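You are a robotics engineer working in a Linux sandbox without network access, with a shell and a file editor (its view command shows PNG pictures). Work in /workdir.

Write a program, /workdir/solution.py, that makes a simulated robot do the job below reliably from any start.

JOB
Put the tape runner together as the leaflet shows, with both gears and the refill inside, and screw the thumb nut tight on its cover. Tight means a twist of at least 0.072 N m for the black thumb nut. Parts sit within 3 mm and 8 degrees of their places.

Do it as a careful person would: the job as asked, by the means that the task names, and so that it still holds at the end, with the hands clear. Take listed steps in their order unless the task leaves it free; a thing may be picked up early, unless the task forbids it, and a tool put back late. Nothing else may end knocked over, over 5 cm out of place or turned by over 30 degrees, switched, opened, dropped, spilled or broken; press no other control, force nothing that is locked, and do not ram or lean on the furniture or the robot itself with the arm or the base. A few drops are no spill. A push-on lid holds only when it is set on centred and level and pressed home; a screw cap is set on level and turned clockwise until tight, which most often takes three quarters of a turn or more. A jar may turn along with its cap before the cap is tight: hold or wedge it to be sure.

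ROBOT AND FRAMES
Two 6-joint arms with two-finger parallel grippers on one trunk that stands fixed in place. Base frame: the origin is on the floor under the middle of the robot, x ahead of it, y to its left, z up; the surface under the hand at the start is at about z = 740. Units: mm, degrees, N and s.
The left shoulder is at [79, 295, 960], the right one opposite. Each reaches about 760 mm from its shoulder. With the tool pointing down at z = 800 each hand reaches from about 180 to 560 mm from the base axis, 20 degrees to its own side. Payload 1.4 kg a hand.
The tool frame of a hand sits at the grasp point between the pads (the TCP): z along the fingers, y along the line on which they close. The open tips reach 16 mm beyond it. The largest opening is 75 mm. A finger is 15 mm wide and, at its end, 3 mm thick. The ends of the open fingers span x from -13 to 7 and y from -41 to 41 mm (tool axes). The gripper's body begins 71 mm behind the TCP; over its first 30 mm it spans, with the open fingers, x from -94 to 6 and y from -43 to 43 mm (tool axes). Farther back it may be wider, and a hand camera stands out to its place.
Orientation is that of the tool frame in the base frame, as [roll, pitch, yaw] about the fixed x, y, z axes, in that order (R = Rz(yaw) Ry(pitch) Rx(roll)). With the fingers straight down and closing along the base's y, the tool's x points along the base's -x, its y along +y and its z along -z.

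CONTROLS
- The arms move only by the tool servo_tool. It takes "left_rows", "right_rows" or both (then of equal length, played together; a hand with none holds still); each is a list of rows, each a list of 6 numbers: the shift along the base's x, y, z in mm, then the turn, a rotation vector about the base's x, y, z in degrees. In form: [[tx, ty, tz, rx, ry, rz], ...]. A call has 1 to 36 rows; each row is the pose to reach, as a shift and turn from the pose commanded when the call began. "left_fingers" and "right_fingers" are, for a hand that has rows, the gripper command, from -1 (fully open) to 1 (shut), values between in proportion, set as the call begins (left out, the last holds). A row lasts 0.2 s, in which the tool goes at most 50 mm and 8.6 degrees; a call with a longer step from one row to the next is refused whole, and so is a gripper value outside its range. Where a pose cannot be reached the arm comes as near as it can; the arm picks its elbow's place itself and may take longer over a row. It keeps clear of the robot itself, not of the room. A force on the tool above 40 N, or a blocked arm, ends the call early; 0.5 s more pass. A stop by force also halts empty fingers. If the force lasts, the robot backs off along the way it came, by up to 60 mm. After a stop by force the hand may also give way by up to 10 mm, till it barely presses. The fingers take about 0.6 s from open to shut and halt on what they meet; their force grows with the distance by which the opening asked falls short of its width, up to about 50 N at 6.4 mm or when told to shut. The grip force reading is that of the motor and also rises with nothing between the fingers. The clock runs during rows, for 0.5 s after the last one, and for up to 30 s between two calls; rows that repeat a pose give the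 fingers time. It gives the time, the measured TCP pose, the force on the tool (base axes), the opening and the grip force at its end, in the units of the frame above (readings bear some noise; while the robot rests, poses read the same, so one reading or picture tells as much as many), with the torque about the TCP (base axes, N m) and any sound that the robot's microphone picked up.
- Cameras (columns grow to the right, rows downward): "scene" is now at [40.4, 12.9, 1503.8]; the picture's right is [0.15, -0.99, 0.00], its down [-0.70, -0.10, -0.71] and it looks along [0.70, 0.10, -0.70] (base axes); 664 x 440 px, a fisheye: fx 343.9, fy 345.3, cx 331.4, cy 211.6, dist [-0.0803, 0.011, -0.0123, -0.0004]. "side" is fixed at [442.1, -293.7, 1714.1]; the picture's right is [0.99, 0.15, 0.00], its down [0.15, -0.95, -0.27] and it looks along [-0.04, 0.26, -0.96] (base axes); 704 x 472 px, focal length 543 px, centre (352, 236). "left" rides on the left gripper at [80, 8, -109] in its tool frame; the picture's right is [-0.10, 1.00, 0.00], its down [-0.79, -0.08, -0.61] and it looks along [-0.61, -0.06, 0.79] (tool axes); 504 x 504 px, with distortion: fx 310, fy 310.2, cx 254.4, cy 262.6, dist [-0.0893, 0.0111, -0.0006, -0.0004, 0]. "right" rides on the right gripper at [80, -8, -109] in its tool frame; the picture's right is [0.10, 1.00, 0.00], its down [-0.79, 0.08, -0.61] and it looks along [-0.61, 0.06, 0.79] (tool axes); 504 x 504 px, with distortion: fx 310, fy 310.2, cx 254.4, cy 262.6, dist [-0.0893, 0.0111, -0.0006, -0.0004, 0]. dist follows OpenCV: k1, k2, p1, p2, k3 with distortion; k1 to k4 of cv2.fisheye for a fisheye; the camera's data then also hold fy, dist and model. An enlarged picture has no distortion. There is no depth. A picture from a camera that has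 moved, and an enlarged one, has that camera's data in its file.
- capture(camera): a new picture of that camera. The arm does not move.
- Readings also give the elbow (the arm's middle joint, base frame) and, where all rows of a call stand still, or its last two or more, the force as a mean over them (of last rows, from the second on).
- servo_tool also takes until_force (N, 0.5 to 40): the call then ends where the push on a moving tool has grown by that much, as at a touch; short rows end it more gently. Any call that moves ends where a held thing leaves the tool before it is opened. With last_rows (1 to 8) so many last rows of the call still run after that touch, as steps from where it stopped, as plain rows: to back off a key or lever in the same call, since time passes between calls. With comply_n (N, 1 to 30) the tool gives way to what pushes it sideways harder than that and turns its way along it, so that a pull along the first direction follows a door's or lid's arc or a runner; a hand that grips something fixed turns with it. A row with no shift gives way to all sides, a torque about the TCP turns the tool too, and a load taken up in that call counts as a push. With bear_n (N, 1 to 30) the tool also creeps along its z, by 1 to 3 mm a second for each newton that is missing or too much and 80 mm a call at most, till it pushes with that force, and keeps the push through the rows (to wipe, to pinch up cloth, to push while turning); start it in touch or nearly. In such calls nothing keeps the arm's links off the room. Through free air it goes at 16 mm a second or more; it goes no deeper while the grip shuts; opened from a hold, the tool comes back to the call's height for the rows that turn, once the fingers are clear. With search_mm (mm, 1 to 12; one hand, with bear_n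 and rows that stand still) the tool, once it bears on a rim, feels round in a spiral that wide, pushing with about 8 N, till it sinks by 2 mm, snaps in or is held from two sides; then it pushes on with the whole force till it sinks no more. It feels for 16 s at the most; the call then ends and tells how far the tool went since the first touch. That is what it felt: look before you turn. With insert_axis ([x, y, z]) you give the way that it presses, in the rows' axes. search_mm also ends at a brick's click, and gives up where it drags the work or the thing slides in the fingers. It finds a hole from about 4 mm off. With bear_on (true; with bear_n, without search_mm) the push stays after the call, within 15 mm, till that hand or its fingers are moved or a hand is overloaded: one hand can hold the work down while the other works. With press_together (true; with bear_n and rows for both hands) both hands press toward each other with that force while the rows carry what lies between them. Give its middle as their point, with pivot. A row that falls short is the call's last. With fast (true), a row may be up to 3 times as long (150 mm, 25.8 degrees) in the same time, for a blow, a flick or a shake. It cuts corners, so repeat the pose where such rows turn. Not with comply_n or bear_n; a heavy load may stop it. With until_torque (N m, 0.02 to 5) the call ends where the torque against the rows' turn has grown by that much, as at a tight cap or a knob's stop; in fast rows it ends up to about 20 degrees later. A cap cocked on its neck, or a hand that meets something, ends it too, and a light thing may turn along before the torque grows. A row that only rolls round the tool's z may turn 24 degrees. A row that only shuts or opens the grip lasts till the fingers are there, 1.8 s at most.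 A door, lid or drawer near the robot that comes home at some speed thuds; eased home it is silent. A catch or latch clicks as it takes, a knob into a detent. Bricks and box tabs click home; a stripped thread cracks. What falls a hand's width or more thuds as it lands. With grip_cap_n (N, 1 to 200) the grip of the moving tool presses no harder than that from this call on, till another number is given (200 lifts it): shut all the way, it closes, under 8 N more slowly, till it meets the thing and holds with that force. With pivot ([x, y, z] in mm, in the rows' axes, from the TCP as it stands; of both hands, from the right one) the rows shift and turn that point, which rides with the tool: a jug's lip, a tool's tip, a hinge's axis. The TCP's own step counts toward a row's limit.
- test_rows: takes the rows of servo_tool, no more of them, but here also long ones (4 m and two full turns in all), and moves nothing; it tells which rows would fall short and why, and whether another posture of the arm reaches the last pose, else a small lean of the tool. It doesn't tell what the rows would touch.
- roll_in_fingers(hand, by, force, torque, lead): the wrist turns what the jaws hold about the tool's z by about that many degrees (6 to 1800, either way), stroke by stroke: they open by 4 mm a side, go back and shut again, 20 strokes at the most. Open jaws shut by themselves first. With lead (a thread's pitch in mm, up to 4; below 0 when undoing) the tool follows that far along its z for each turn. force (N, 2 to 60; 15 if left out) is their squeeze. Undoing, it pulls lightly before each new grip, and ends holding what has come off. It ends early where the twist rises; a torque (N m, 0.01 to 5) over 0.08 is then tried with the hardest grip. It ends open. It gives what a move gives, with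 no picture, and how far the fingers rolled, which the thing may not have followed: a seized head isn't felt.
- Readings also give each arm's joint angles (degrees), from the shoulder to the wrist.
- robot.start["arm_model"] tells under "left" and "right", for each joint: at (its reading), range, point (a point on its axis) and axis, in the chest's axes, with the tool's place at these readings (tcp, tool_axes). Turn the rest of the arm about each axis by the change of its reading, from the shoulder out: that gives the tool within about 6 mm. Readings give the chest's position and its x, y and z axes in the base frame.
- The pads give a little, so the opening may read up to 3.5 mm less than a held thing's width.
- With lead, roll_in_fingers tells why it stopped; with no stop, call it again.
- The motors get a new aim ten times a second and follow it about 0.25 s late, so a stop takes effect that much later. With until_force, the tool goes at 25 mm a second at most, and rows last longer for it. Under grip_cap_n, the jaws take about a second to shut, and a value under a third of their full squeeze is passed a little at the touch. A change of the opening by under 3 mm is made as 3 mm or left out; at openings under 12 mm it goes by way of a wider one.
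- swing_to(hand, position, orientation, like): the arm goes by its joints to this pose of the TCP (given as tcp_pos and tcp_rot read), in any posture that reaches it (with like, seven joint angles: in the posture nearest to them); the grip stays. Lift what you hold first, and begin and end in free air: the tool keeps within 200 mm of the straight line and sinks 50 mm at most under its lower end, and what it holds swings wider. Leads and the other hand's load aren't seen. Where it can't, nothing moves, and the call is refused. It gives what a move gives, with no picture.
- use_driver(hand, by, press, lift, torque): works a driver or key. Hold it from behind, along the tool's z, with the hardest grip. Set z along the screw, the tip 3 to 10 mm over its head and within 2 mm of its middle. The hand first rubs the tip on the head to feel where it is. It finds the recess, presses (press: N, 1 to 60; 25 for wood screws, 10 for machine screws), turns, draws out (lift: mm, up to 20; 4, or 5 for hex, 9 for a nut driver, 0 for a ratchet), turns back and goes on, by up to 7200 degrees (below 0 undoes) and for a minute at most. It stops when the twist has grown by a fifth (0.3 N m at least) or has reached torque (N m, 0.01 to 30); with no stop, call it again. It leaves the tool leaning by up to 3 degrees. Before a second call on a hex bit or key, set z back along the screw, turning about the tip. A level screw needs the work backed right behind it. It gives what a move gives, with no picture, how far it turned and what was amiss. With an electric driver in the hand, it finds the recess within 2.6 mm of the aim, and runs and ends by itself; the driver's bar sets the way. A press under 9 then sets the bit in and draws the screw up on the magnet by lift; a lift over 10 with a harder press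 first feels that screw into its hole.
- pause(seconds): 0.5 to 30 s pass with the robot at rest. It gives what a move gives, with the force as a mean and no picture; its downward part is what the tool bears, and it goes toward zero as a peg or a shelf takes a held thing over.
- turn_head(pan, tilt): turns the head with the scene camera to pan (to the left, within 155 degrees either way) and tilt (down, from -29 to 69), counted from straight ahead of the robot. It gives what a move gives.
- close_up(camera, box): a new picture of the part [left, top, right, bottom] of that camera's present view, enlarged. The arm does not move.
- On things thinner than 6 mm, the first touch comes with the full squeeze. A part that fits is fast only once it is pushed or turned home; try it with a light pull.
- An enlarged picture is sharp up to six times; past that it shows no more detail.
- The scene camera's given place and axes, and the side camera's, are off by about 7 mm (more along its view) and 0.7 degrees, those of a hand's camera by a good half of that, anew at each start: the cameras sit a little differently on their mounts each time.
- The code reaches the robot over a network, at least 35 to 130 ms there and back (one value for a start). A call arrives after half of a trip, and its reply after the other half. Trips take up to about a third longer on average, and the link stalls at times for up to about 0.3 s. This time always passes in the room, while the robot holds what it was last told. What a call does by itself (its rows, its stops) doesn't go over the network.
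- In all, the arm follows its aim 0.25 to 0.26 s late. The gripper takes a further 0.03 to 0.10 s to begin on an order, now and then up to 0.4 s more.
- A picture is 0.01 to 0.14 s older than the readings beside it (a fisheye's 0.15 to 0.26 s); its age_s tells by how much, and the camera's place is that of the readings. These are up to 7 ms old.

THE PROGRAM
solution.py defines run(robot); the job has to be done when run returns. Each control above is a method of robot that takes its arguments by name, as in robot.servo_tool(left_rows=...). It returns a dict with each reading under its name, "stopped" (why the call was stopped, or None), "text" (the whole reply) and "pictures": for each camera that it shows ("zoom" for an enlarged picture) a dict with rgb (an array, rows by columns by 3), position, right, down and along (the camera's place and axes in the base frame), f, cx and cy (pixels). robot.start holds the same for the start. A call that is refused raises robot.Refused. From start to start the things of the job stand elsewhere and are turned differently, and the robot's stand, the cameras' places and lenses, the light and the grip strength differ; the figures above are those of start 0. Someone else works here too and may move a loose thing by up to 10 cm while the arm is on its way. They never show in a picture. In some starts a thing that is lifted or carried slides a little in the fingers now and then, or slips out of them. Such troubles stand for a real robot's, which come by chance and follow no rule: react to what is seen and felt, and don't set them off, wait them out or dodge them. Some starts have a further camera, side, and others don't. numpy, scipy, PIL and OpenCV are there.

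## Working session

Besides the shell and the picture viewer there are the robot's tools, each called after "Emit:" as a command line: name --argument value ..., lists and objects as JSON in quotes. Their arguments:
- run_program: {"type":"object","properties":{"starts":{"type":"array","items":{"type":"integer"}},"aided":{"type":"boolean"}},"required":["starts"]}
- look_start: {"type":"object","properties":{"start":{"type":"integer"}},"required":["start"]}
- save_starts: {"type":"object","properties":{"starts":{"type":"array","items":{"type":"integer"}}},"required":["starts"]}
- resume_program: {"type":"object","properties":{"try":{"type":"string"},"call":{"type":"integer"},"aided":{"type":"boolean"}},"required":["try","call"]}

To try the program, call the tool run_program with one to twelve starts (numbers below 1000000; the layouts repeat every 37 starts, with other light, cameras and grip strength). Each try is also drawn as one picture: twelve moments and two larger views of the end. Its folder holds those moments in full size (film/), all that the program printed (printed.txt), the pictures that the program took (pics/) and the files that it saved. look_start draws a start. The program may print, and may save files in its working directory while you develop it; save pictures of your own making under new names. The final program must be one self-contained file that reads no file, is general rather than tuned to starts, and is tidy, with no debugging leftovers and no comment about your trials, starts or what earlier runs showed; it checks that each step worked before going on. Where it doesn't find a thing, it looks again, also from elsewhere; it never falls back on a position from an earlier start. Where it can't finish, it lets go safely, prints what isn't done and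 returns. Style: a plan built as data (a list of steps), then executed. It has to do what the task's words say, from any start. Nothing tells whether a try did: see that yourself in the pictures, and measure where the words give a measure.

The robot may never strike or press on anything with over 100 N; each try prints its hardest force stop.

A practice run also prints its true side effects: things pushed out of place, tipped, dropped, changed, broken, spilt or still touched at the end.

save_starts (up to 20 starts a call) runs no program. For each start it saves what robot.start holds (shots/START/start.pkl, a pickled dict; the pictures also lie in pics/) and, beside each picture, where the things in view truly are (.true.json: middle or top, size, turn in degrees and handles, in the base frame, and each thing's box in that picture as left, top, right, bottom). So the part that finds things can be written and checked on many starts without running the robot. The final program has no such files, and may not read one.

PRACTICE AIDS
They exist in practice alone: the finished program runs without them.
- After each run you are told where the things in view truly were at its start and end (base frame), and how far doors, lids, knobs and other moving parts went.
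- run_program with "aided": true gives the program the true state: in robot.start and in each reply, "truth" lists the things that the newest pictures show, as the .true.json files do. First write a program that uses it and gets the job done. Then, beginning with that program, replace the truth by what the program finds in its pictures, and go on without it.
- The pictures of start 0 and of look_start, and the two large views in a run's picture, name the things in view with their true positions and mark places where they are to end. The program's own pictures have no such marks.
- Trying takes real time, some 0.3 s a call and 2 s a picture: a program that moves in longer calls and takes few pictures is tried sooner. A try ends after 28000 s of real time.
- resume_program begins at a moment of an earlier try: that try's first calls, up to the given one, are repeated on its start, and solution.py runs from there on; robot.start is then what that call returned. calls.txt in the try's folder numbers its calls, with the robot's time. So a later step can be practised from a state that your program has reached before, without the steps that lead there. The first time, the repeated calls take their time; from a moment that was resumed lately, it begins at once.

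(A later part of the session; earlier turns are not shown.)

View /workdir/v/a.png

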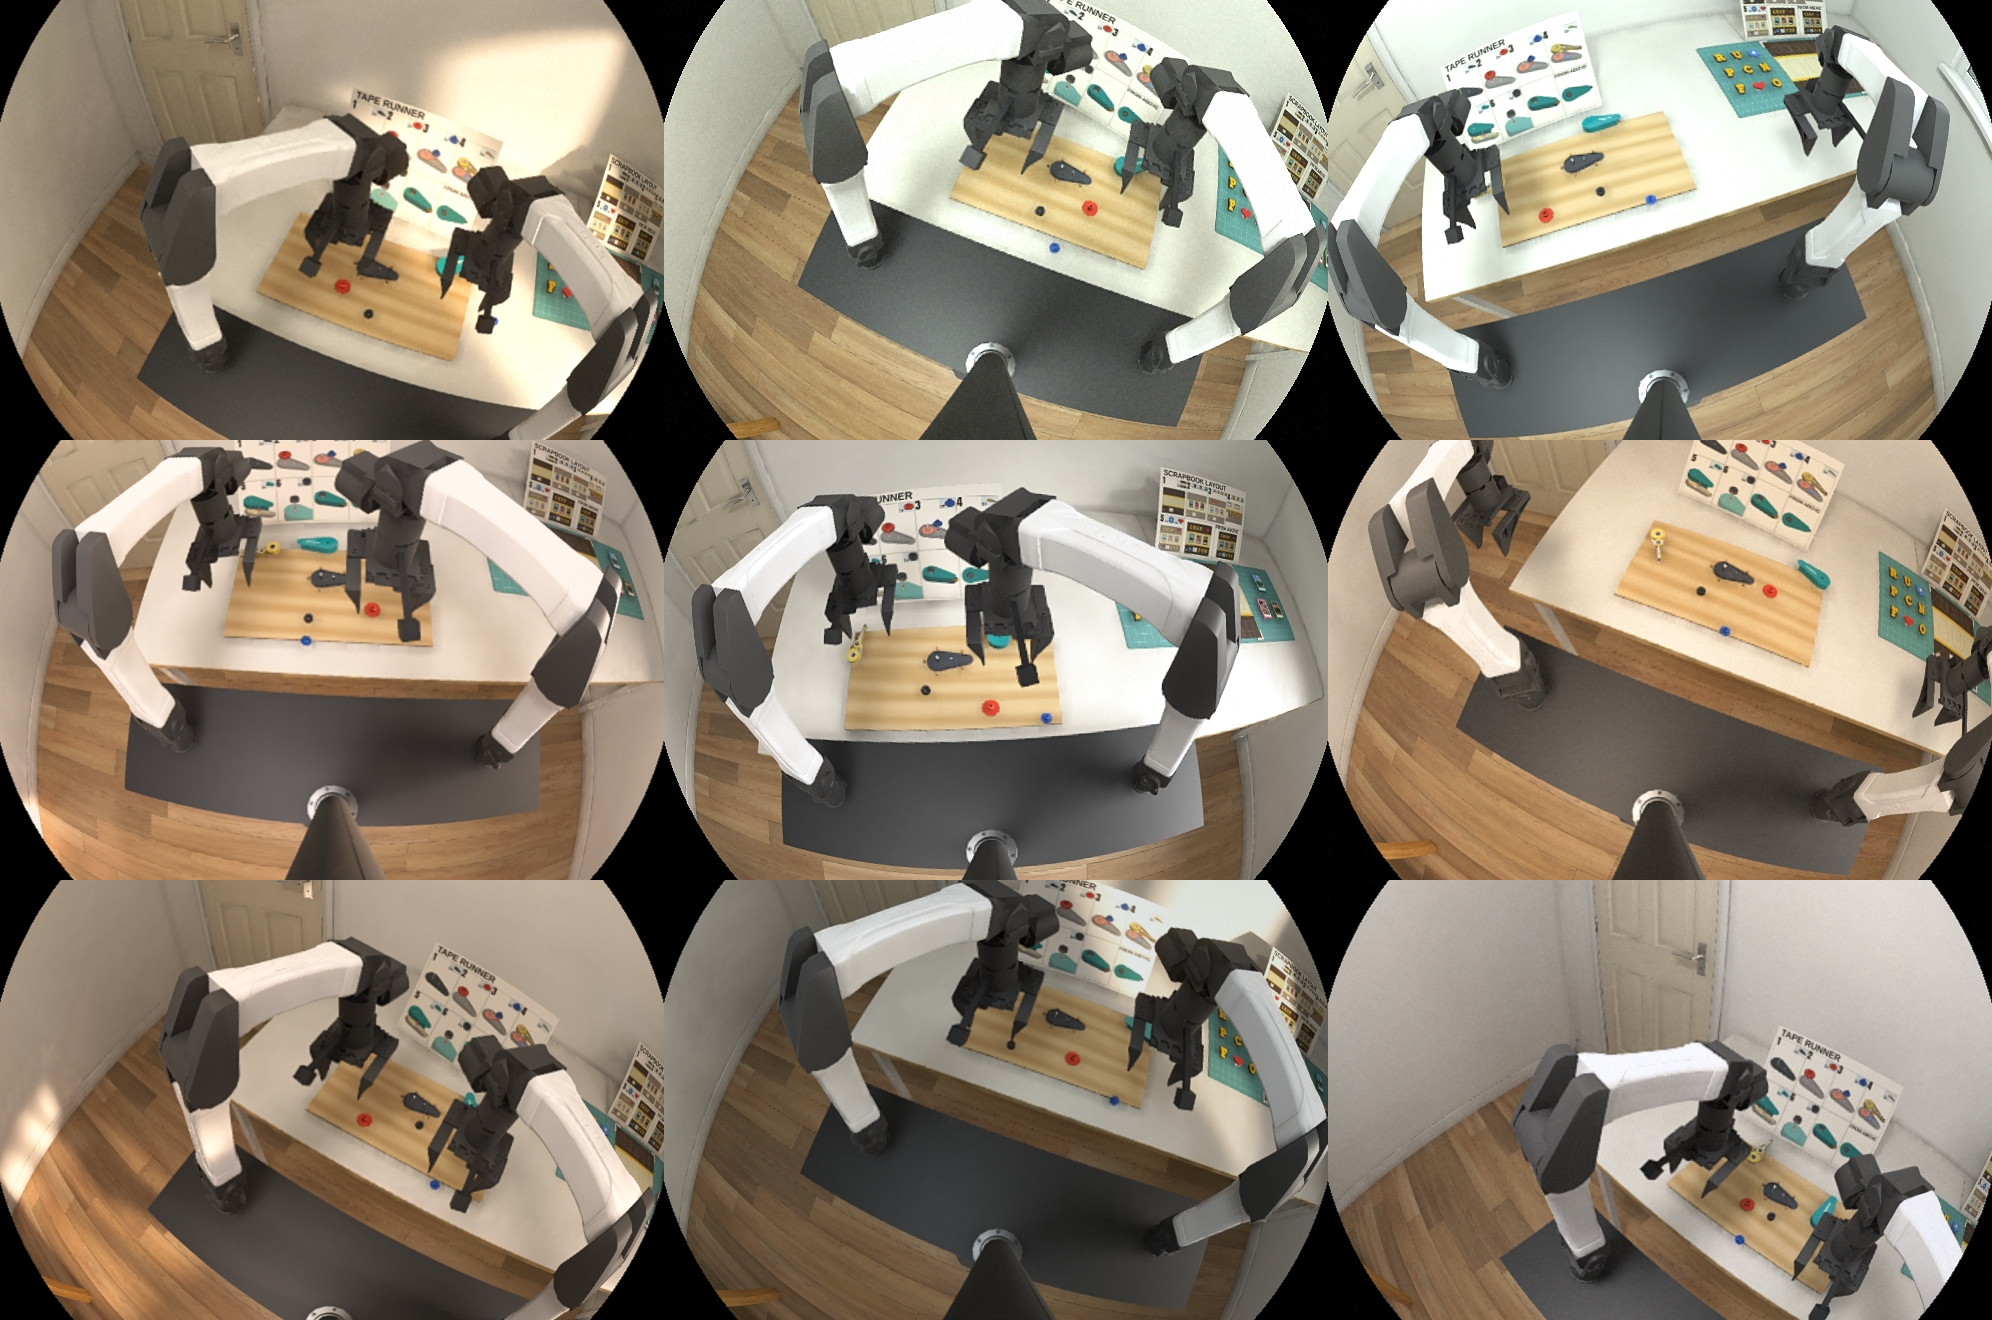

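View /workdir/v/b.png

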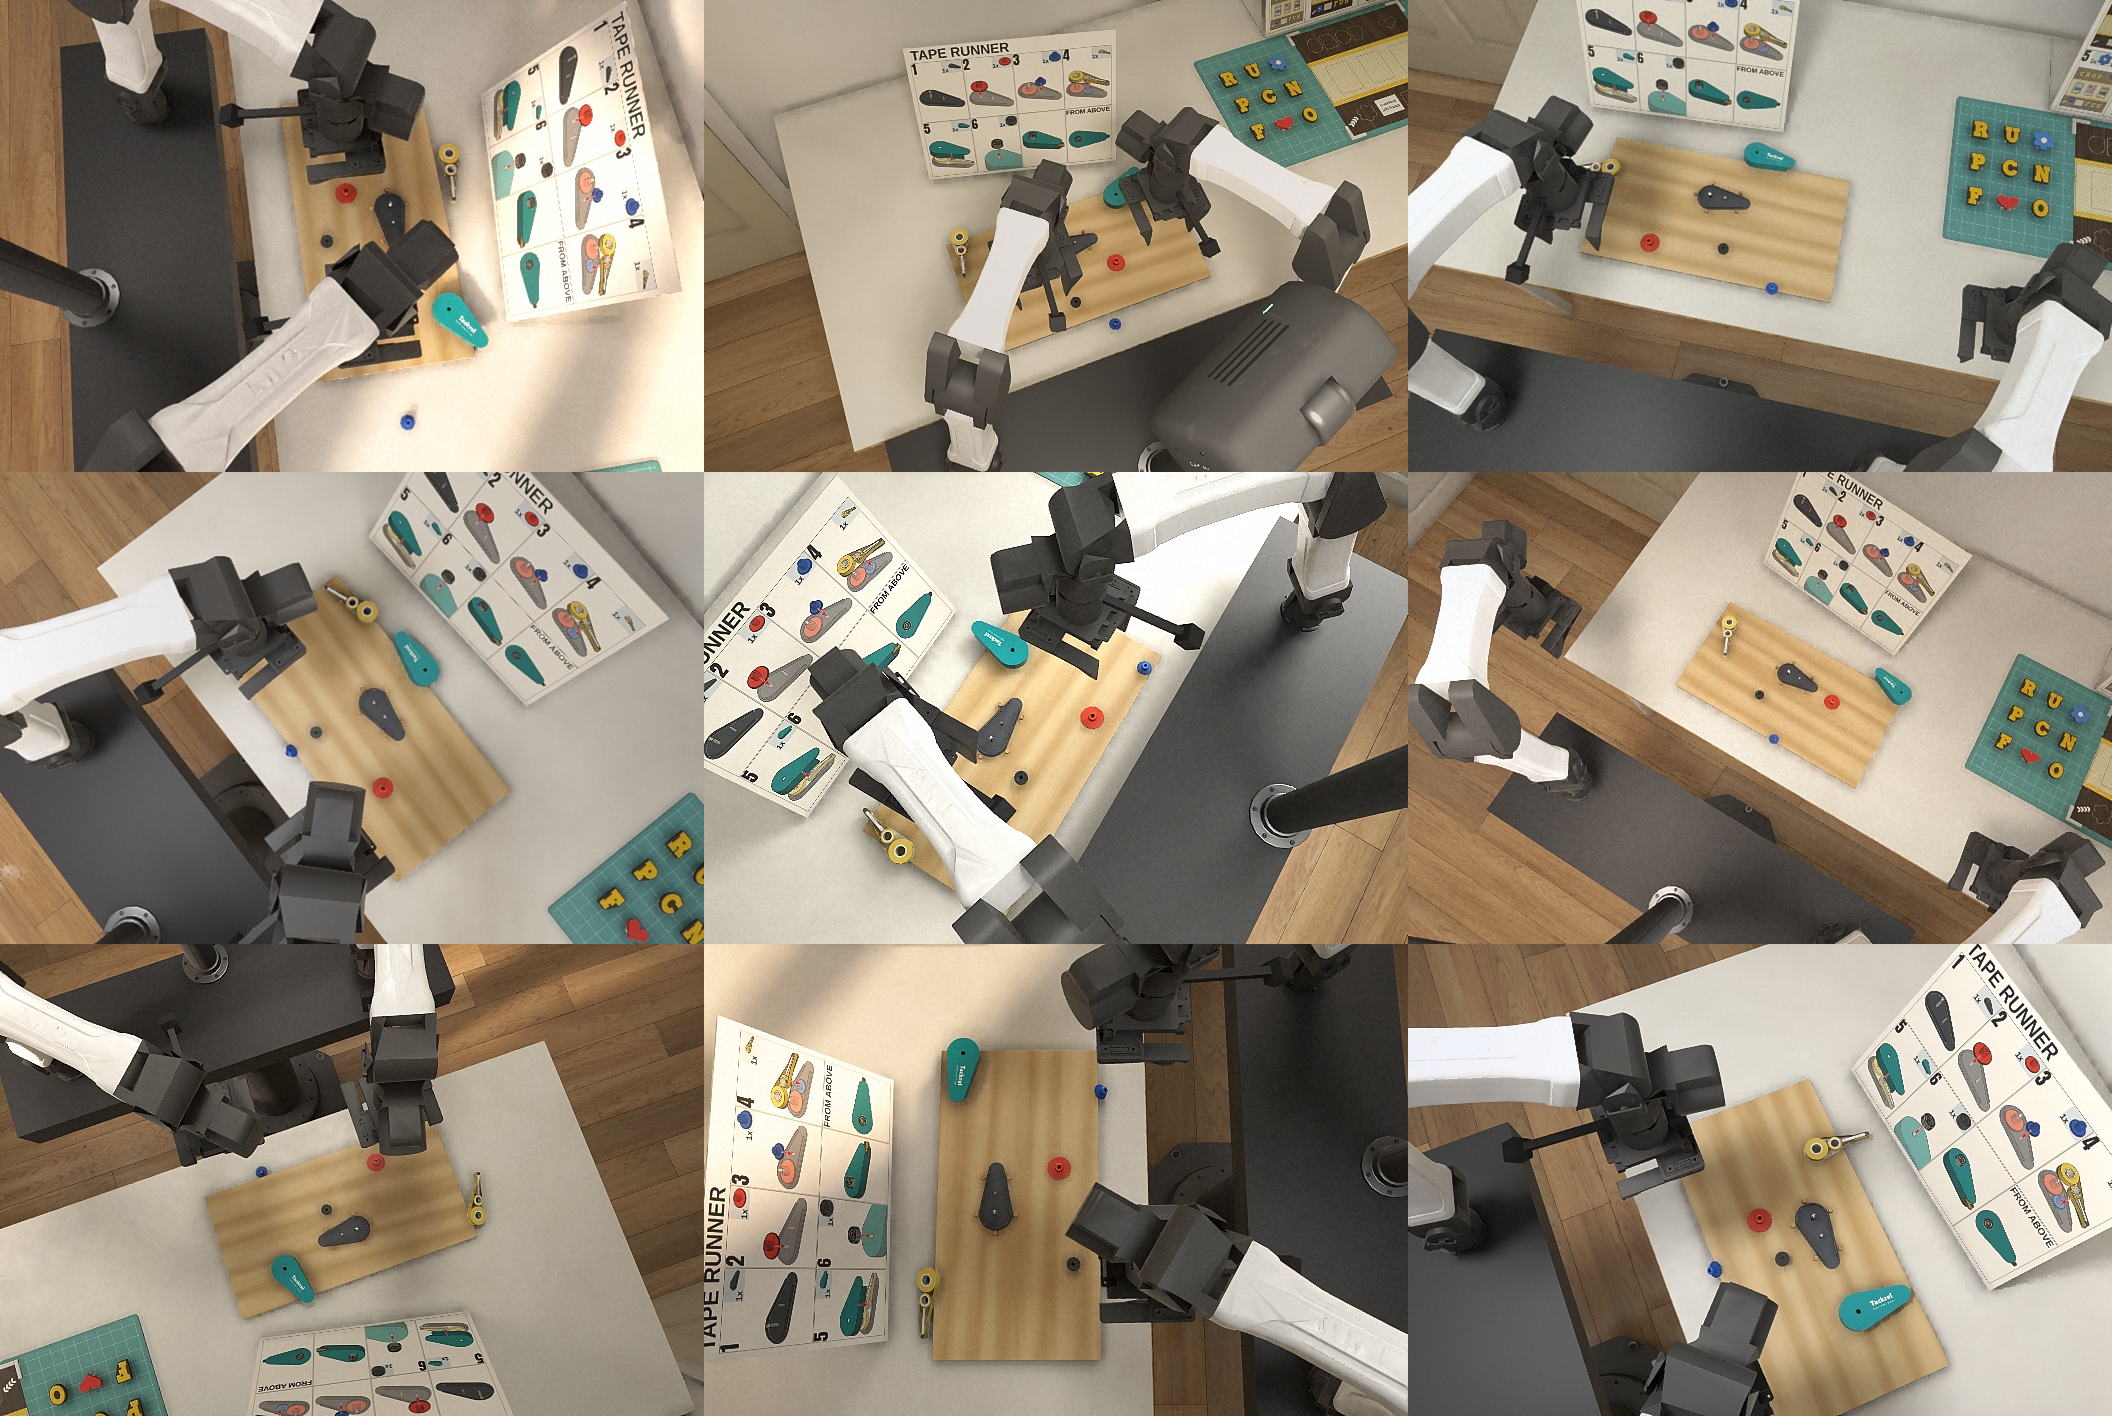

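```bash
cd /workdir && cat > solution.py <<'E'
import numpy as np, os, sys, pickle, time
from scipy.spatial.transform import Rotation as Rot

def pose(r, h):
    return np.array(r[h+'_tcp_pos'], float), Rot.from_euler('xyz', r[h+'_tcp_rot'], degrees=True)

def down(yaw):
    return Rot.from_euler('z', yaw, degrees=True) * Rot.from_euler('y', 180, degrees=True)

def run(robot):
    print(os.getcwd(), os.listdir('.'), sys.version, os.path.exists('/workdir/shots'), os.cpu_count())
    print([a for a in dir(robot) if not a.startswith('_')])
    r = robot.start
    print(r.get('truth'))
    cmd = {h: pose(r, h) for h in ('left', 'right')}
    def move(h, p, R, **kw):
        p0, R0 = cmd[h]
        d = np.array(p) - p0
        rv = (R * R0.inv()).as_rotvec(degrees=True)
        n = int(max(2, np.ceil(np.linalg.norm(d) / 25), np.ceil(np.linalg.norm(rv) / 6)))
        rows = [list(np.r_[d, rv] * (i + 1) / n) for i in range(n)]
        rows += [rows[-1]] * 2
        r = robot.servo_tool(**{h + '_rows': rows}, **kw)
        cmd[h] = (np.array(p, float), R)
        pm, Rm = pose(r, h)
        print('move', h, p, 'err', np.round(pm - p, 1), np.round((Rm * R.inv()).as_rotvec(degrees=True), 1), r['stopped'], list(r['pictures']))
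        return r
    r = robot.turn_head(pan=0, tilt=45)
    print(r['text'], list(r['pictures']))
    r = robot.capture(camera='scene')
    print(r['text'], list(r['pictures']))
    r = robot.close_up(camera='scene', box=[240, 120, 420, 240])
    print(r['text'], {k: (v if k != 'rgb' else v.shape) for k, v in r['pictures']['zoom'].items()})
    T = {'shell': [530, 26], 'red': [521, -74], 'blue': [370, 2], 'refill': [538, 234], 'cover': [630, -180], 'nut': [446, 87]}
    for h, n in (('left', 'refill'), ('left', 'nut'), ('left', 'shell')):
        r = move(h, T[n] + [900], down(0))
        r = move(h, T[n] + [810], down(0))
        print(r['text'])
        r = robot.close_up(camera=h, box=[150, 90, 360, 300])
        print(r['text'], {k: (v if k != 'rgb' else v.shape) for k, v in r['pictures']['zoom'].items()})
        r = move(h, T[n] + [900], down(0))
    r = move('left', [300, 400, 950], down(0))
    for h, n in (('right', 'cover'), ('right', 'red'), ('right', 'blue')):
        r = move(h, T[n] + [900], down(0))
        r = move(h, T[n] + [810], down(0))
        r = robot.close_up(camera=h, box=[150, 90, 360, 300])
        r = move(h, T[n] + [900], down(0))
E
```

```text
(no output)
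```

Emit:
run_program --starts '[10]' --aided true

```text
start 10: the program ran to its end; ended at 43 s after 28 calls; force stops 0; side effects: none; picture: runs/003_start10/film.png
truly, at the start (base frame, mm): large red gear middle [521.0, -74.0, 756.0], turned 56.0 degrees; small blue gear middle [370.0, 2.0, 756.0], turned -156.0 degrees; tape refill middle [538.0, 234.0, 754.0], turned -156.0 degrees; teal runner cover middle [630.0, -180.0, 755.0], turned 74.0 degrees; black thumb nut middle [446.0, 87.0, 754.0], turned -106.0 degrees; foam sticker f middle [640.0, -473.0, 754.0], turned -90.0 degrees; red foam heart middle [637.0, -539.0, 754.0], turned -90.0 degrees
truly, at the end (base frame, mm): large red gear middle [521.0, -74.0, 756.0], turned 56.0 degrees; small blue gear middle [370.0, 2.0, 756.0], turned -156.0 degrees; tape refill middle [538.0, 234.0, 754.0], turned -156.0 degrees; teal runner cover middle [630.0, -180.0, 755.0], turned 74.0 degrees; black thumb nut middle [446.0, 87.0, 754.0], turned -106.0 degrees; runner parts board middle [495.0, 30.0, 747.0], turned -90.0 degrees; grey runner shell middle [530.0, 26.0, 762.0], turned -90.0 degrees
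; it has an f, cx and cy of its own {'position': array([331.1, 120.7, 936.6]), 'right': array([ 0.099 ,  0.9951, -0.0052]), 'down': array([ 0.7821, -0.0746,  0.6187]), 'along': array([ 0.6153, -0.0653, -0.7856]), 'f': 716.0, 'cx': 250.2, 'cy': 415.2, 'age_s': 0.112, 'rgb': (504, 504, 3)}
move left [446, 87, 900] err [-34.6  25.2   9. ] [-0.1  0.2 -0.2] None []
move left [530, 26, 900] err [-73.6  55.1  14.3] [-0.4 -0.5 -0.2] None []
move left [530, 26, 810] err [-70.4  52.3  16.3] [-0.5 -0.5 -0.1] None []
time_s: 17.7
left_tcp_pos: [459.6, 78.3, 826.3]
left_tcp_rot: [-179.5, 0.5, 179.9]
left_ft_force: [-0.4, -1.0, 0.3]
left_mean force: [0.11, 0.29, 1.45]
left_moment: [-0.01, 0.03, -0.01]
left_width: 74.9
left_gripper_force: 0.0
left_joint angles: [26.5, 57.8, 0.0, 53.7, 67.9, 89.8, 26.4]
left_elbow: [278.1, 191.1, 1100.9]
right_tcp_pos: [267.0, -454.8, 960.9]
right_tcp_rot: [-179.6, -0.2, 179.9]
right_ft_force: [0.3, -0.3, -0.1]
right_mean force: [-0.16, -0.17, -0.25]
right_moment: [0.0, 0.03, -0.01]
right_width: 74.9
right_gripper_force: 0.0
right_joint angles: [-31.5, 5.1, 0.0, 103.6, 71.2, 90.4, -31.3]
right_elbow: [96.9, -323.1, 1223.1]
left joints allow a turn about the tool's z of: [150.0, -90.0]
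chest position: [0.1, -0.0, 960.0]
chest axes: [[1.0, 0.0, 0.0], [0.0, 1.0, 0.0], [0.0, 0.0, 1.0]]
head pan, tilt: [-0.1, 45.0]
2.31 times; it has an f, cx and cy of its own {'position': array([378.4,  87.5, 935.4]), 'right': array([ 0.0981,  0.9952, -0.006 ]), 'down': array([ 0.7813, -0.0733,  0.6198]), 'along': array([ 0.6163, -0.0655, -0.7848]), 'f': 716.0, 'cx': 250.2, 'cy': 415.2, 'age_s': 0.122, 'rgb': (504, 504, 3)}
move left [530, 26, 900] err [-72.5  55.3   9.7] [-0.3 -0.3 -0. ] None []
move left [300, 400, 950] err [-73.8  57.   11.2] [ 0.8 -0.2  0.1] None []
move right [630, -180, 900] err [-127.5  -94.6   20.9] [ 0.  -0.5 -0. ] None []
move right [630, -180, 810] err [-126.6  -94.4   23.1] [-0.  -0.8 -0. ] None []
move right [630, -180, 900] err [-125.7  -95.    20.2] [-0.  -0.7 -0.1] None []
move right [521, -74, 900] err [-124.7  -94.8   17.9] [-0.   0.4  0.1] None []
move right [521, -74, 810] err [-125.1  -93.8   20.8] [ 0.3 -0.4  0. ] None []
move right [521, -74, 900] err [-128.2  -94.9   18.1] [ 0.1  0.3 -0. ] None []
move right [370, 2, 900] err [-127.   -92.2   19. ] [ 0.1  0.5 -0. ] None []
move right [370, 2, 810] err [-128.  -93.   23.] [0.5 0.  0. ] None []
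move right [370, 2, 900] err [-127.7  -94.4   18. ] [ 0.1  0.4 -0.1] None []
```

```bash
cd /workdir/runs/003_start10 && ls . pics film && cat calls.txt | cut -c1-250 && cut -c1-600 printed.txt | grep -v '^right_\|^left_\|^chest' | head -60
```

```text
.:
calls.txt
film
film.png
pics
printed.txt
solution.py

film:
00_0s.png
01_2s.png
02_2s.png
03_7s.png
04_13s.png
05_20s.png
06_20s.png
07_27s.png
08_33s.png
09_39s.png
10_39s.png
11_43s.png

pics:
000_left.json
000_left.png
000_right.json
000_right.png
000_scene.json
000_scene.png
000_side.json
000_side.png
002_scene.json
002_scene.png
003_zoom.json
003_zoom.png
007_zoom.json
007_zoom.png
012_zoom.json
012_zoom.png
016_zoom.json
016_zoom.png
023_zoom.json
023_zoom.png
028_zoom.json
028_zoom.png
033_zoom.json
033_zoom.png
1 1.4 s turn_head
2 1.5 s capture
3 1.6 s close_up
4 5.2 s servo_tool
5 6.9 s servo_tool
6 7.0 s close_up
7 8.8 s servo_tool
8 11.2 s servo_tool
9 13.0 s servo_tool
10 13.0 s close_up
11 14.8 s servo_tool
12 16.0 s servo_tool
13 17.7 s servo_tool
14 17.8 s close_up
15 19.6 s servo_tool
16 24.2 s servo_tool
17 27.3 s servo_tool
18 29.1 s servo_tool
19 29.1 s close_up
20 30.9 s servo_tool
21 33.3 s servo_tool
22 35.1 s servo_tool
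23 35.1 s close_up
24 36.9 s servo_tool
25 39.3 s servo_tool
26 41.0 s servo_tool
27 41.1 s close_up
28 42.9 s servo_tool
/workdir/runs/003_start10 ['.link', 'solution.py', 'printed.txt', 'pics'] 3.13.15 (main, Aug  5 2026, 12:25:43) [GCC 15.3.0] True 2
['Refused', 'start']
[{'name': 'large red gear', 'centre': [521.0, -74.0, 756.0], 'size': [37.0, 37.0, 14.0], 'yaw': 56.0, 'tilt': 0, 'foot_top_z': [749.0, 763.0]}, {'name': 'small blue gear', 'centre': [370.0, 2.0, 756.0], 'size': [23.0, 23.0, 14.0], 'yaw': -156.0, 'tilt': 0, 'foot_top_z': [749.0, 763.0]}, {'name': 'tape refill', 'centre': [538.0, 234.0, 754.0], 'size': [109.0, 38.0, 10.0], 'yaw': -156.0, 'tilt': 0, 'foot_top_z': [749.0, 759.0]}, {'name': 'teal runner cover', 'centre': [630.0, -180.0, 755.0], 'size': [110.0, 54.0, 18.0], 'yaw': 74.0, 'tilt': 12, 'foot_top_z': [740.0, 770.0]}, {'name': 'black thum
time_s: 1.4
head pan, tilt: [0.0, 45.0] []
taken ['scene']
3.47 times; it has an f, cx and cy of its own {'position': array([ 4.1100e+01, -1.0000e-01,  1.5033e+03]), 'right': array([-9.e-04, -1.e+00,  0.e+00]), 'down': array([-7.069e-01,  6.000e-04, -7.074e-01]), 'along': array([ 7.074e-01, -6.000e-04, -7.069e-01]), 'f': 1194.7, 'cx': 337.2, 'cy': 449.6, 'age_s': 0.202, 'rgb': (664, 664, 3)}
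move left [538, 234, 900] err [-31.1  25.4  10.1] [-0.  -0.3 -0.1] None []
move left [538, 234, 810] err [-29.8  25.1  15.4] [-0.  -0.7 -0.1] None []
time_s: 6.9
left joints allow a turn about the tool's z of: [120.0, -110.0]
head pan, tilt: [-0.1, 45.0]
2.31 times; it has an f, cx and cy of its own {'position': array([426.8, 267.7, 934. ]), 'right': array([0.0977, 0.9952, 0.0022]), 'down': array([ 0.7786, -0.0778,  0.6226]), 'along': array([ 0.6198, -0.0591, -0.7826]), 'f': 716.0, 'cx': 250.2, 'cy': 415.2, 'age_s': 0.118, 'rgb': (504, 504, 3)}
move left [538, 234, 900] err [-32.8  25.2  13.9] [-0.  -0.8 -0.1] None []
move left [446, 87, 900] err [-36.5  26.   12.3] [-0.1  0.3 -0.3] None []
move left [446, 87, 810] err [-34.   24.4  17.4] [-0.4 -0.4 -0.2] None []
time_s: 13.0
left joints allow a turn about the tool's z of: [150.0, -90.0]
head pan, tilt: [-0.1, 45.0]
2.31 times; it has an f, cx and cy of its own {'position': array([331.1, 120.7, 936.6]), 'right': array([ 0.099 ,  0.9951, -0.0052]), 'down': array([ 0.7821, -0.0746,  0.6187]), 'along': array([ 0.6153, -0.0653, -0.7856]), 'f': 716.0, 'cx': 250.2, 'cy': 415.2, 'age_s': 0.112, 'rgb': (504, 504, 3)}
move left [446, 87, 900] err [-34.6  25.2   9. ] [-0.1  0.2 -0.2] None []
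move left [530, 26, 900] err [-73.6  55.1  14.3] [-0.4 -0.5 -0.2] None []
move left [530, 26, 810] err [-70.4  52.3  16.3] [-0.5 -0.5 -0.1] None []
time_s: 17.7
left joints allow a turn about the tool's z of: [150.0, -90.0]
head pan, tilt: [-0.1, 45.0]
2.31 times; it has an f, cx and cy of its own {'position': array([378.4,  87.5, 935.4]), 'right': array([ 0.0981,  0.9952, -0.006 ]), 'down': array([ 0.7813, -0.0733,  0.6198]), 'along': array([ 0.6163, -0.0655, -0.7848]), 'f': 716.0, 'cx': 250.2, 'cy': 415.2, 'age_s': 0.122, 'rgb': (504, 504, 3)}
move left [530, 26, 900] err [-72.5  55.3   9.7] [-0.3 -0.3 -0. ] None []
move left [300, 400, 950] err [-73.8  57.   11.2] [ 0.8 -0.2  0.1] None []
move right [630, -180, 900] err [-127.5  -94.6   20.9] [ 0.  -0.5 -0. ] None []
move right [630, -180, 810] err [-126.6  -94.4   23.1] [-0.  -0.8 -0. ] None []
move right [630, -180, 900] err [-125.7  -95.    20.2] [-0.  -0.7 -0.1] None []
move right [521, -74, 900] err [-124.7  -94.8   17.9] [-0.   0.4  0.1] None []
move right [521, -74, 810] err [-125.1  -93.8   20.8] [ 0.3 -0.4  0. ] None []
move right [521, -74, 900] err [-128.2  -94.9   18.1] [ 0.1  0.3 -0. ] None []
move right [370, 2, 900] err [-127.   -92.2   19. ] [ 0.1  0.5 -0. ] None []
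move right [370, 2, 810] err [-128.  -93.   23.] [0.5 0.  0. ] None []
move right [370, 2, 900] err [-127.7  -94.4   18. ] [ 0.1  0.4 -0.1] None []
```

View /workdir/runs/003_start10/film.png

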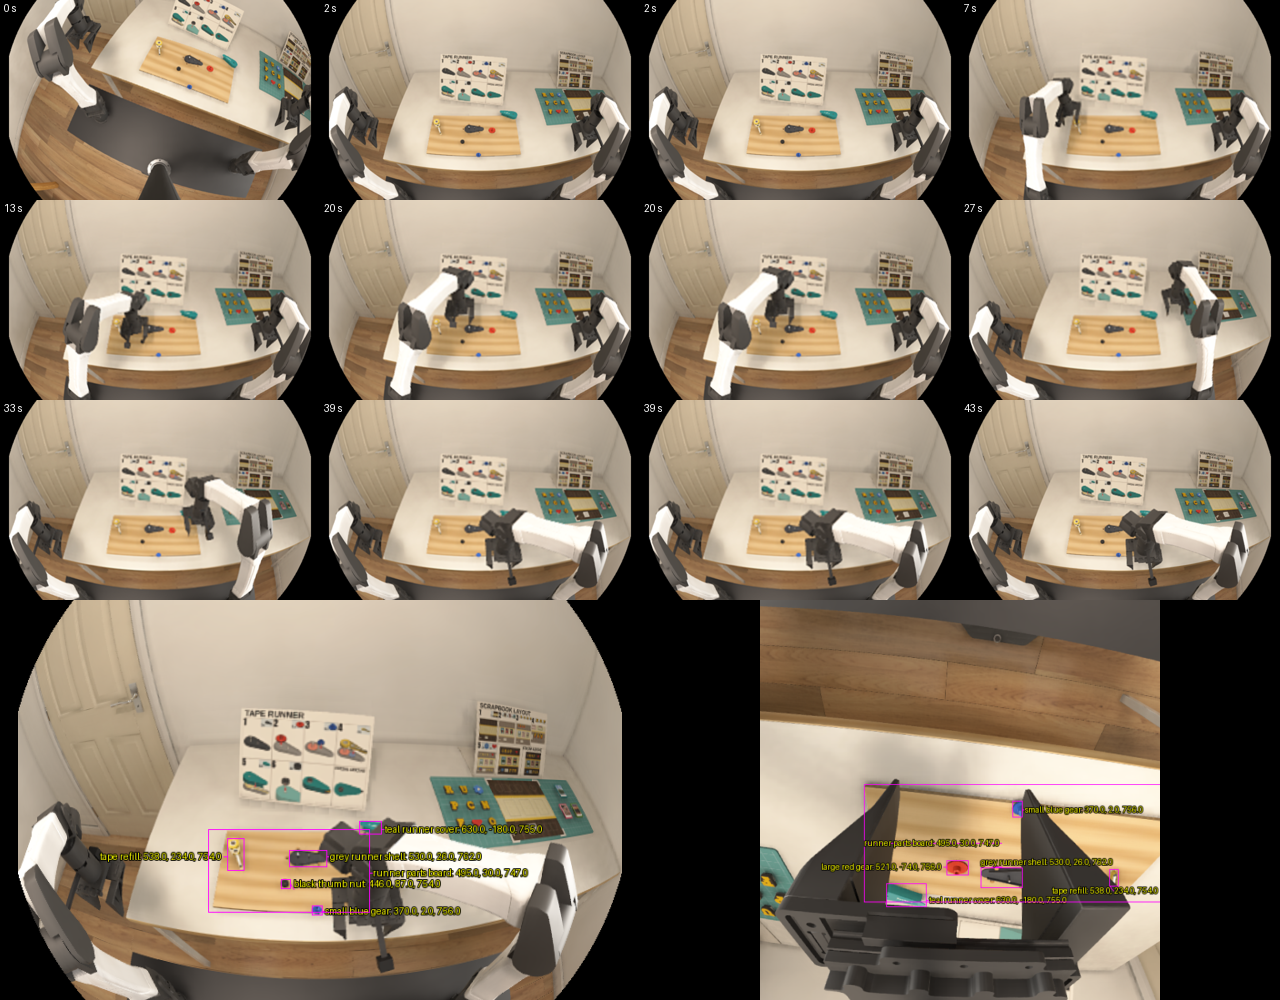

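```bash
cd /workdir && cat > mont.py <<'E'
import sys
from PIL import Image, ImageDraw
out=sys.argv[1]; n=int(sys.argv[2]); fs=sys.argv[3:]
ims=[Image.open(f).convert('RGB') for f in fs]
w=max(i.size[0] for i in ims); h=max(i.size[1] for i in ims)
S=Image.new('RGB',(w*n,h*((len(ims)+n-1)//n)))
for i,im in enumerate(ims):
    ImageDraw.Draw(im).text((3,3),fs[i].split('/')[-1],fill=(255,0,255))
    S.paste(im,(w*(i%n),h*(i//n)))
S.save(out)
E
python3 mont.py v/a.png 3 runs/003_start10/pics/0{07,12,16,23,28,33}_zoom.png
```

```text
(no output)
```

View /workdir/runs/003_start10/pics/003_zoom.png

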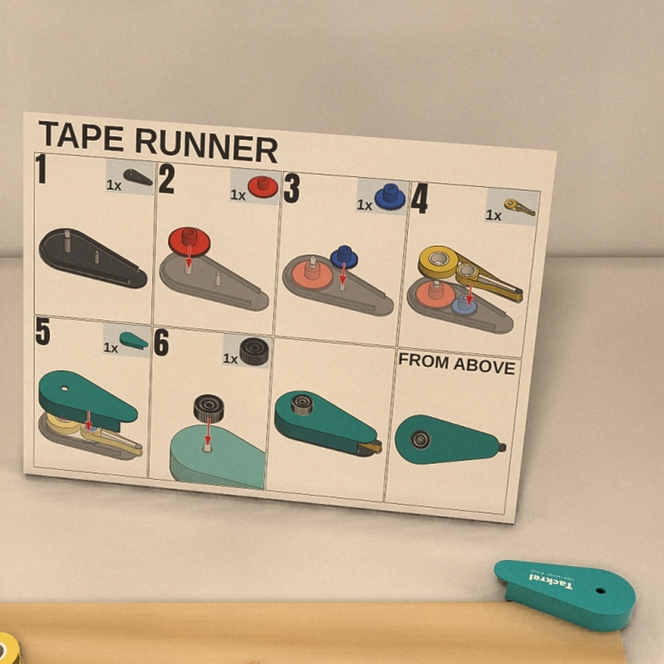

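View /workdir/v/a.png

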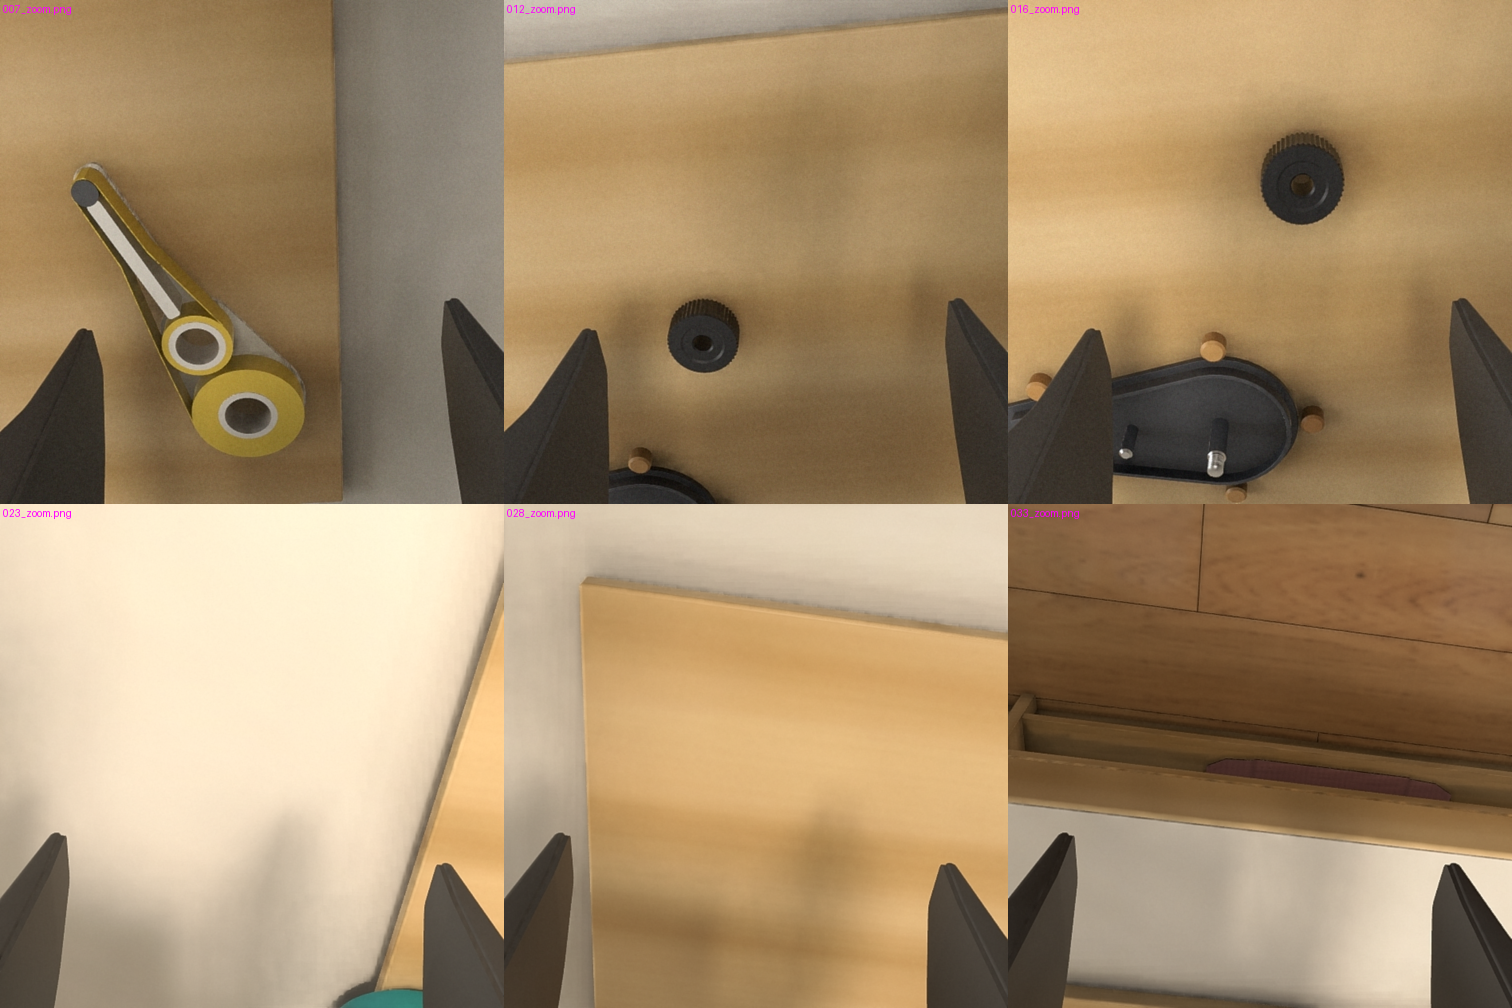

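```bash
cd /workdir && cat > kin0.py <<'E'
import pickle, numpy as np
from scipy.spatial.transform import Rotation as Rot
np.set_printoptions(precision=2,suppress=True,linewidth=160)
for s in (0,1,10,22):
  d=pickle.load(open(f'shots/{s}/start.pkl','rb'))
  for h in ('left','right'):
    m=d['arm_model'][h]
    P=np.array(m['point']);A=np.array(m['axis']);q=np.array(m['at']);tcp=np.array(m['tcp']);T=np.array(m['tool_axes']).T
    # bring to the zero posture
    P=P.copy();A=A.copy()
    q0=np.array([0,0,0,90,90,90,0.])
    for i in range(7):
        if i==2: continue
        R=Rot.from_rotvec(A[i]/np.linalg.norm(A[i])*np.radians(q0[i]-q[i]))
        c=P[i].copy()
        P[i+1:]=R.apply(P[i+1:]-c)+c if i<6 else P[i+1:]
        A[i+1:]=R.apply(A[i+1:]) if i<6 else A[i+1:]
        tcp=R.apply(tcp-c)+c; T=R.as_matrix()@T
    print(s,h,'\n',np.c_[P,A][[0,1,3,4,5,6]],tcp,T.ravel())
E
python3 kin0.py; python3 - <<'E'
import pickle, json, glob, numpy as np
for s in range(37):
    th={}
    for f in glob.glob(f'/workdir/shots/{s}/pics/*.true.json'):
        for t in json.load(open(f))['things']: th[t['name']]=t
    if 'tape runner leaflet' in th and 'runner parts board' in th:
        l=th['tape runner leaflet'];b=th['runner parts board']
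        a=np.radians(b['yaw']); d=np.array(l['centre'][:2])-b['centre'][:2]
        print(s,round(d@[np.cos(a),np.sin(a)]),round(d@[-np.sin(a),np.cos(a)]),l['yaw']-b['yaw'])
E
```

```text
0 left 
 [[ 60.   300.   -40.9    0.     0.    -1.  ]
 [ 79.96 299.96   0.     0.     1.     0.  ]
 [ 79.99 300.01 263.98   0.     1.     0.  ]
 [325.   299.95 324.06   0.     1.     0.  ]
 [364.48 299.99 250.     1.    -0.     0.  ]
 [324.97 300.01 214.76   0.     0.     1.  ]] [280.93 299.99  83.7 ] [-1. -0. -0.  0.  1. -0.  0. -0. -1.]
0 right 
 [[  60.   -300.    -40.9     0.      0.      1.  ]
 [  79.98 -299.97    0.      0.      1.      0.  ]
 [  79.95 -299.97  264.04    0.      1.     -0.  ]
 [ 325.07 -299.98  324.01    0.      1.     -0.  ]
 [ 364.51 -300.06  249.96   -1.      0.      0.  ]
 [ 325.   -300.05  214.68   -0.      0.     -1.  ]] [ 280.96 -300.04   83.69] [-1. -0. -0.  0.  1.  0.  0.  0. -1.]
1 left 
 [[ 60.   300.   -40.9    0.     0.    -1.  ]
 [ 79.98 300.01   0.    -0.     1.     0.  ]
 [ 80.04 300.   264.05  -0.     1.     0.  ]
 [324.99 300.01 324.03  -0.     1.     0.  ]
 [364.54 300.07 249.98   1.     0.    -0.  ]
 [325.01 300.06 214.73   0.     0.     1.  ]] [280.98 300.01  83.7 ] [-1. -0. -0. -0.  1. -0.  0. -0. -1.]
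1 right 
 [[  60.   -300.    -40.9     0.      0.      1.  ]
 [  79.97 -299.96    0.     -0.      1.      0.  ]
 [  79.98 -299.98  264.04   -0.      1.      0.  ]
 [ 324.96 -299.96  323.99   -0.      1.      0.  ]
 [ 364.51 -300.    249.96   -1.     -0.      0.  ]
 [ 325.03 -299.95  214.69   -0.      0.     -1.  ]] [ 281.01 -299.95   83.68] [-1. -0. -0. -0.  1.  0.  0.  0. -1.]
10 left 
 [[ 60.   300.   -40.9    0.     0.    -1.  ]
 [ 80.06 299.99   0.     0.     1.     0.  ]
 [ 80.02 299.95 264.04   0.     1.    -0.  ]
 [324.97 299.96 323.92   0.     1.    -0.  ]
 [364.53 300.03 249.92   1.    -0.    -0.  ]
 [324.97 299.99 214.7    0.    -0.     1.  ]] [281.01 300.04  83.64] [-1.  0. -0.  0.  1.  0.  0.  0. -1.]
10 right 
 [[  60.   -300.    -40.9     0.      0.      1.  ]
 [  80.01 -299.94    0.      0.      1.      0.  ]
 [  79.98 -300.03  264.04    0.      1.     -0.  ]
 [ 324.96 -299.97  324.07    0.      1.      0.  ]
 [ 364.48 -300.02  250.06   -1.      0.     -0.  ]
 [ 324.99 -300.03  214.77    0.     -0.     -1.  ]] [ 281.03 -300.05   83.72] [-1. -0.  0. -0.  1. -0. -0. -0. -1.]
22 left 
 [[ 60.   300.   -40.9    0.     0.    -1.  ]
 [ 80.   299.95   0.     0.     1.     0.  ]
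 [ 79.99 299.93 263.97   0.     1.    -0.  ]
 [324.94 299.96 323.97   0.     1.    -0.  ]
 [364.51 299.94 250.07   1.    -0.     0.  ]
 [324.93 299.97 214.76  -0.    -0.     1.  ]] [280.97 300.02  83.75] [-1.  0.  0.  0.  1.  0. -0.  0. -1.]
22 right 
 [[  60.   -300.    -40.9     0.      0.      1.  ]
 [  80.02 -300.01    0.      0.      1.      0.  ]
 [  79.97 -299.97  264.02    0.      1.      0.  ]
 [ 324.98 -299.97  323.99    0.      1.     -0.  ]
 [ 364.52 -300.03  249.99   -1.      0.     -0.  ]
 [ 324.99 -300.05  214.69   -0.     -0.     -1.  ]] [ 280.95 -300.02   83.73] [-1.  0. -0.  0.  1. -0. -0. -0. -1.]
0 -57 303 -3.0
1 4 313 -6.0
8 -68 311 0.0
9 -114 293 -1.0
12 -111 288 -5.0
16 46 306 -2.0
20 -27 326 -3.0
21 -5 304 7.0
27 -54 298 0.0
28 2 278 0.0
29 24 288 -4.0
30 -29 307 4.0
35 -2 290 -4.0
```

Emit:
look_start --start 19

```text
time_s: 0.0
left_tcp_pos: [313.0, 115.9, 962.8]
left_tcp_rot: [-179.5, 0.2, 179.9]
left_ft_force: [0.3, -0.3, -0.1]
left_moment: [-0.03, 0.03, 0.02]
left_width: 75.0
left_gripper_force: 0.0
left_joint angles: [31.7, 16.7, 0.0, 89.3, 73.6, 89.7, 31.6]
left_elbow: [141.0, 250.0, 1213.1]
right_tcp_pos: [301.7, -145.7, 990.2]
right_tcp_rot: [179.4, 0.2, 179.8]
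right_ft_force: [0.4, 0.1, -0.4]
right_moment: [-0.01, -0.02, 0.01]
right_width: 75.0
right_gripper_force: 0.0
right_joint angles: [28.2, 11.0, 0.0, 90.1, 78.4, 89.6, 28.4]
right_elbow: [122.1, -267.1, 1219.0]
chest position: [0.1, 0.2, 960.0]
chest axes: [[1.0, 0.0, 0.0], [0.0, 1.0, 0.0], [0.0, 0.0, 1.0]]
head pan, tilt: [24.0, 59.1]
pictures: runs/004_start19/pics/000_scene.png, runs/004_start19/pics/000_right.png, runs/004_start19/pics/000_left.png, runs/004_start19/pics/000_side.png
```

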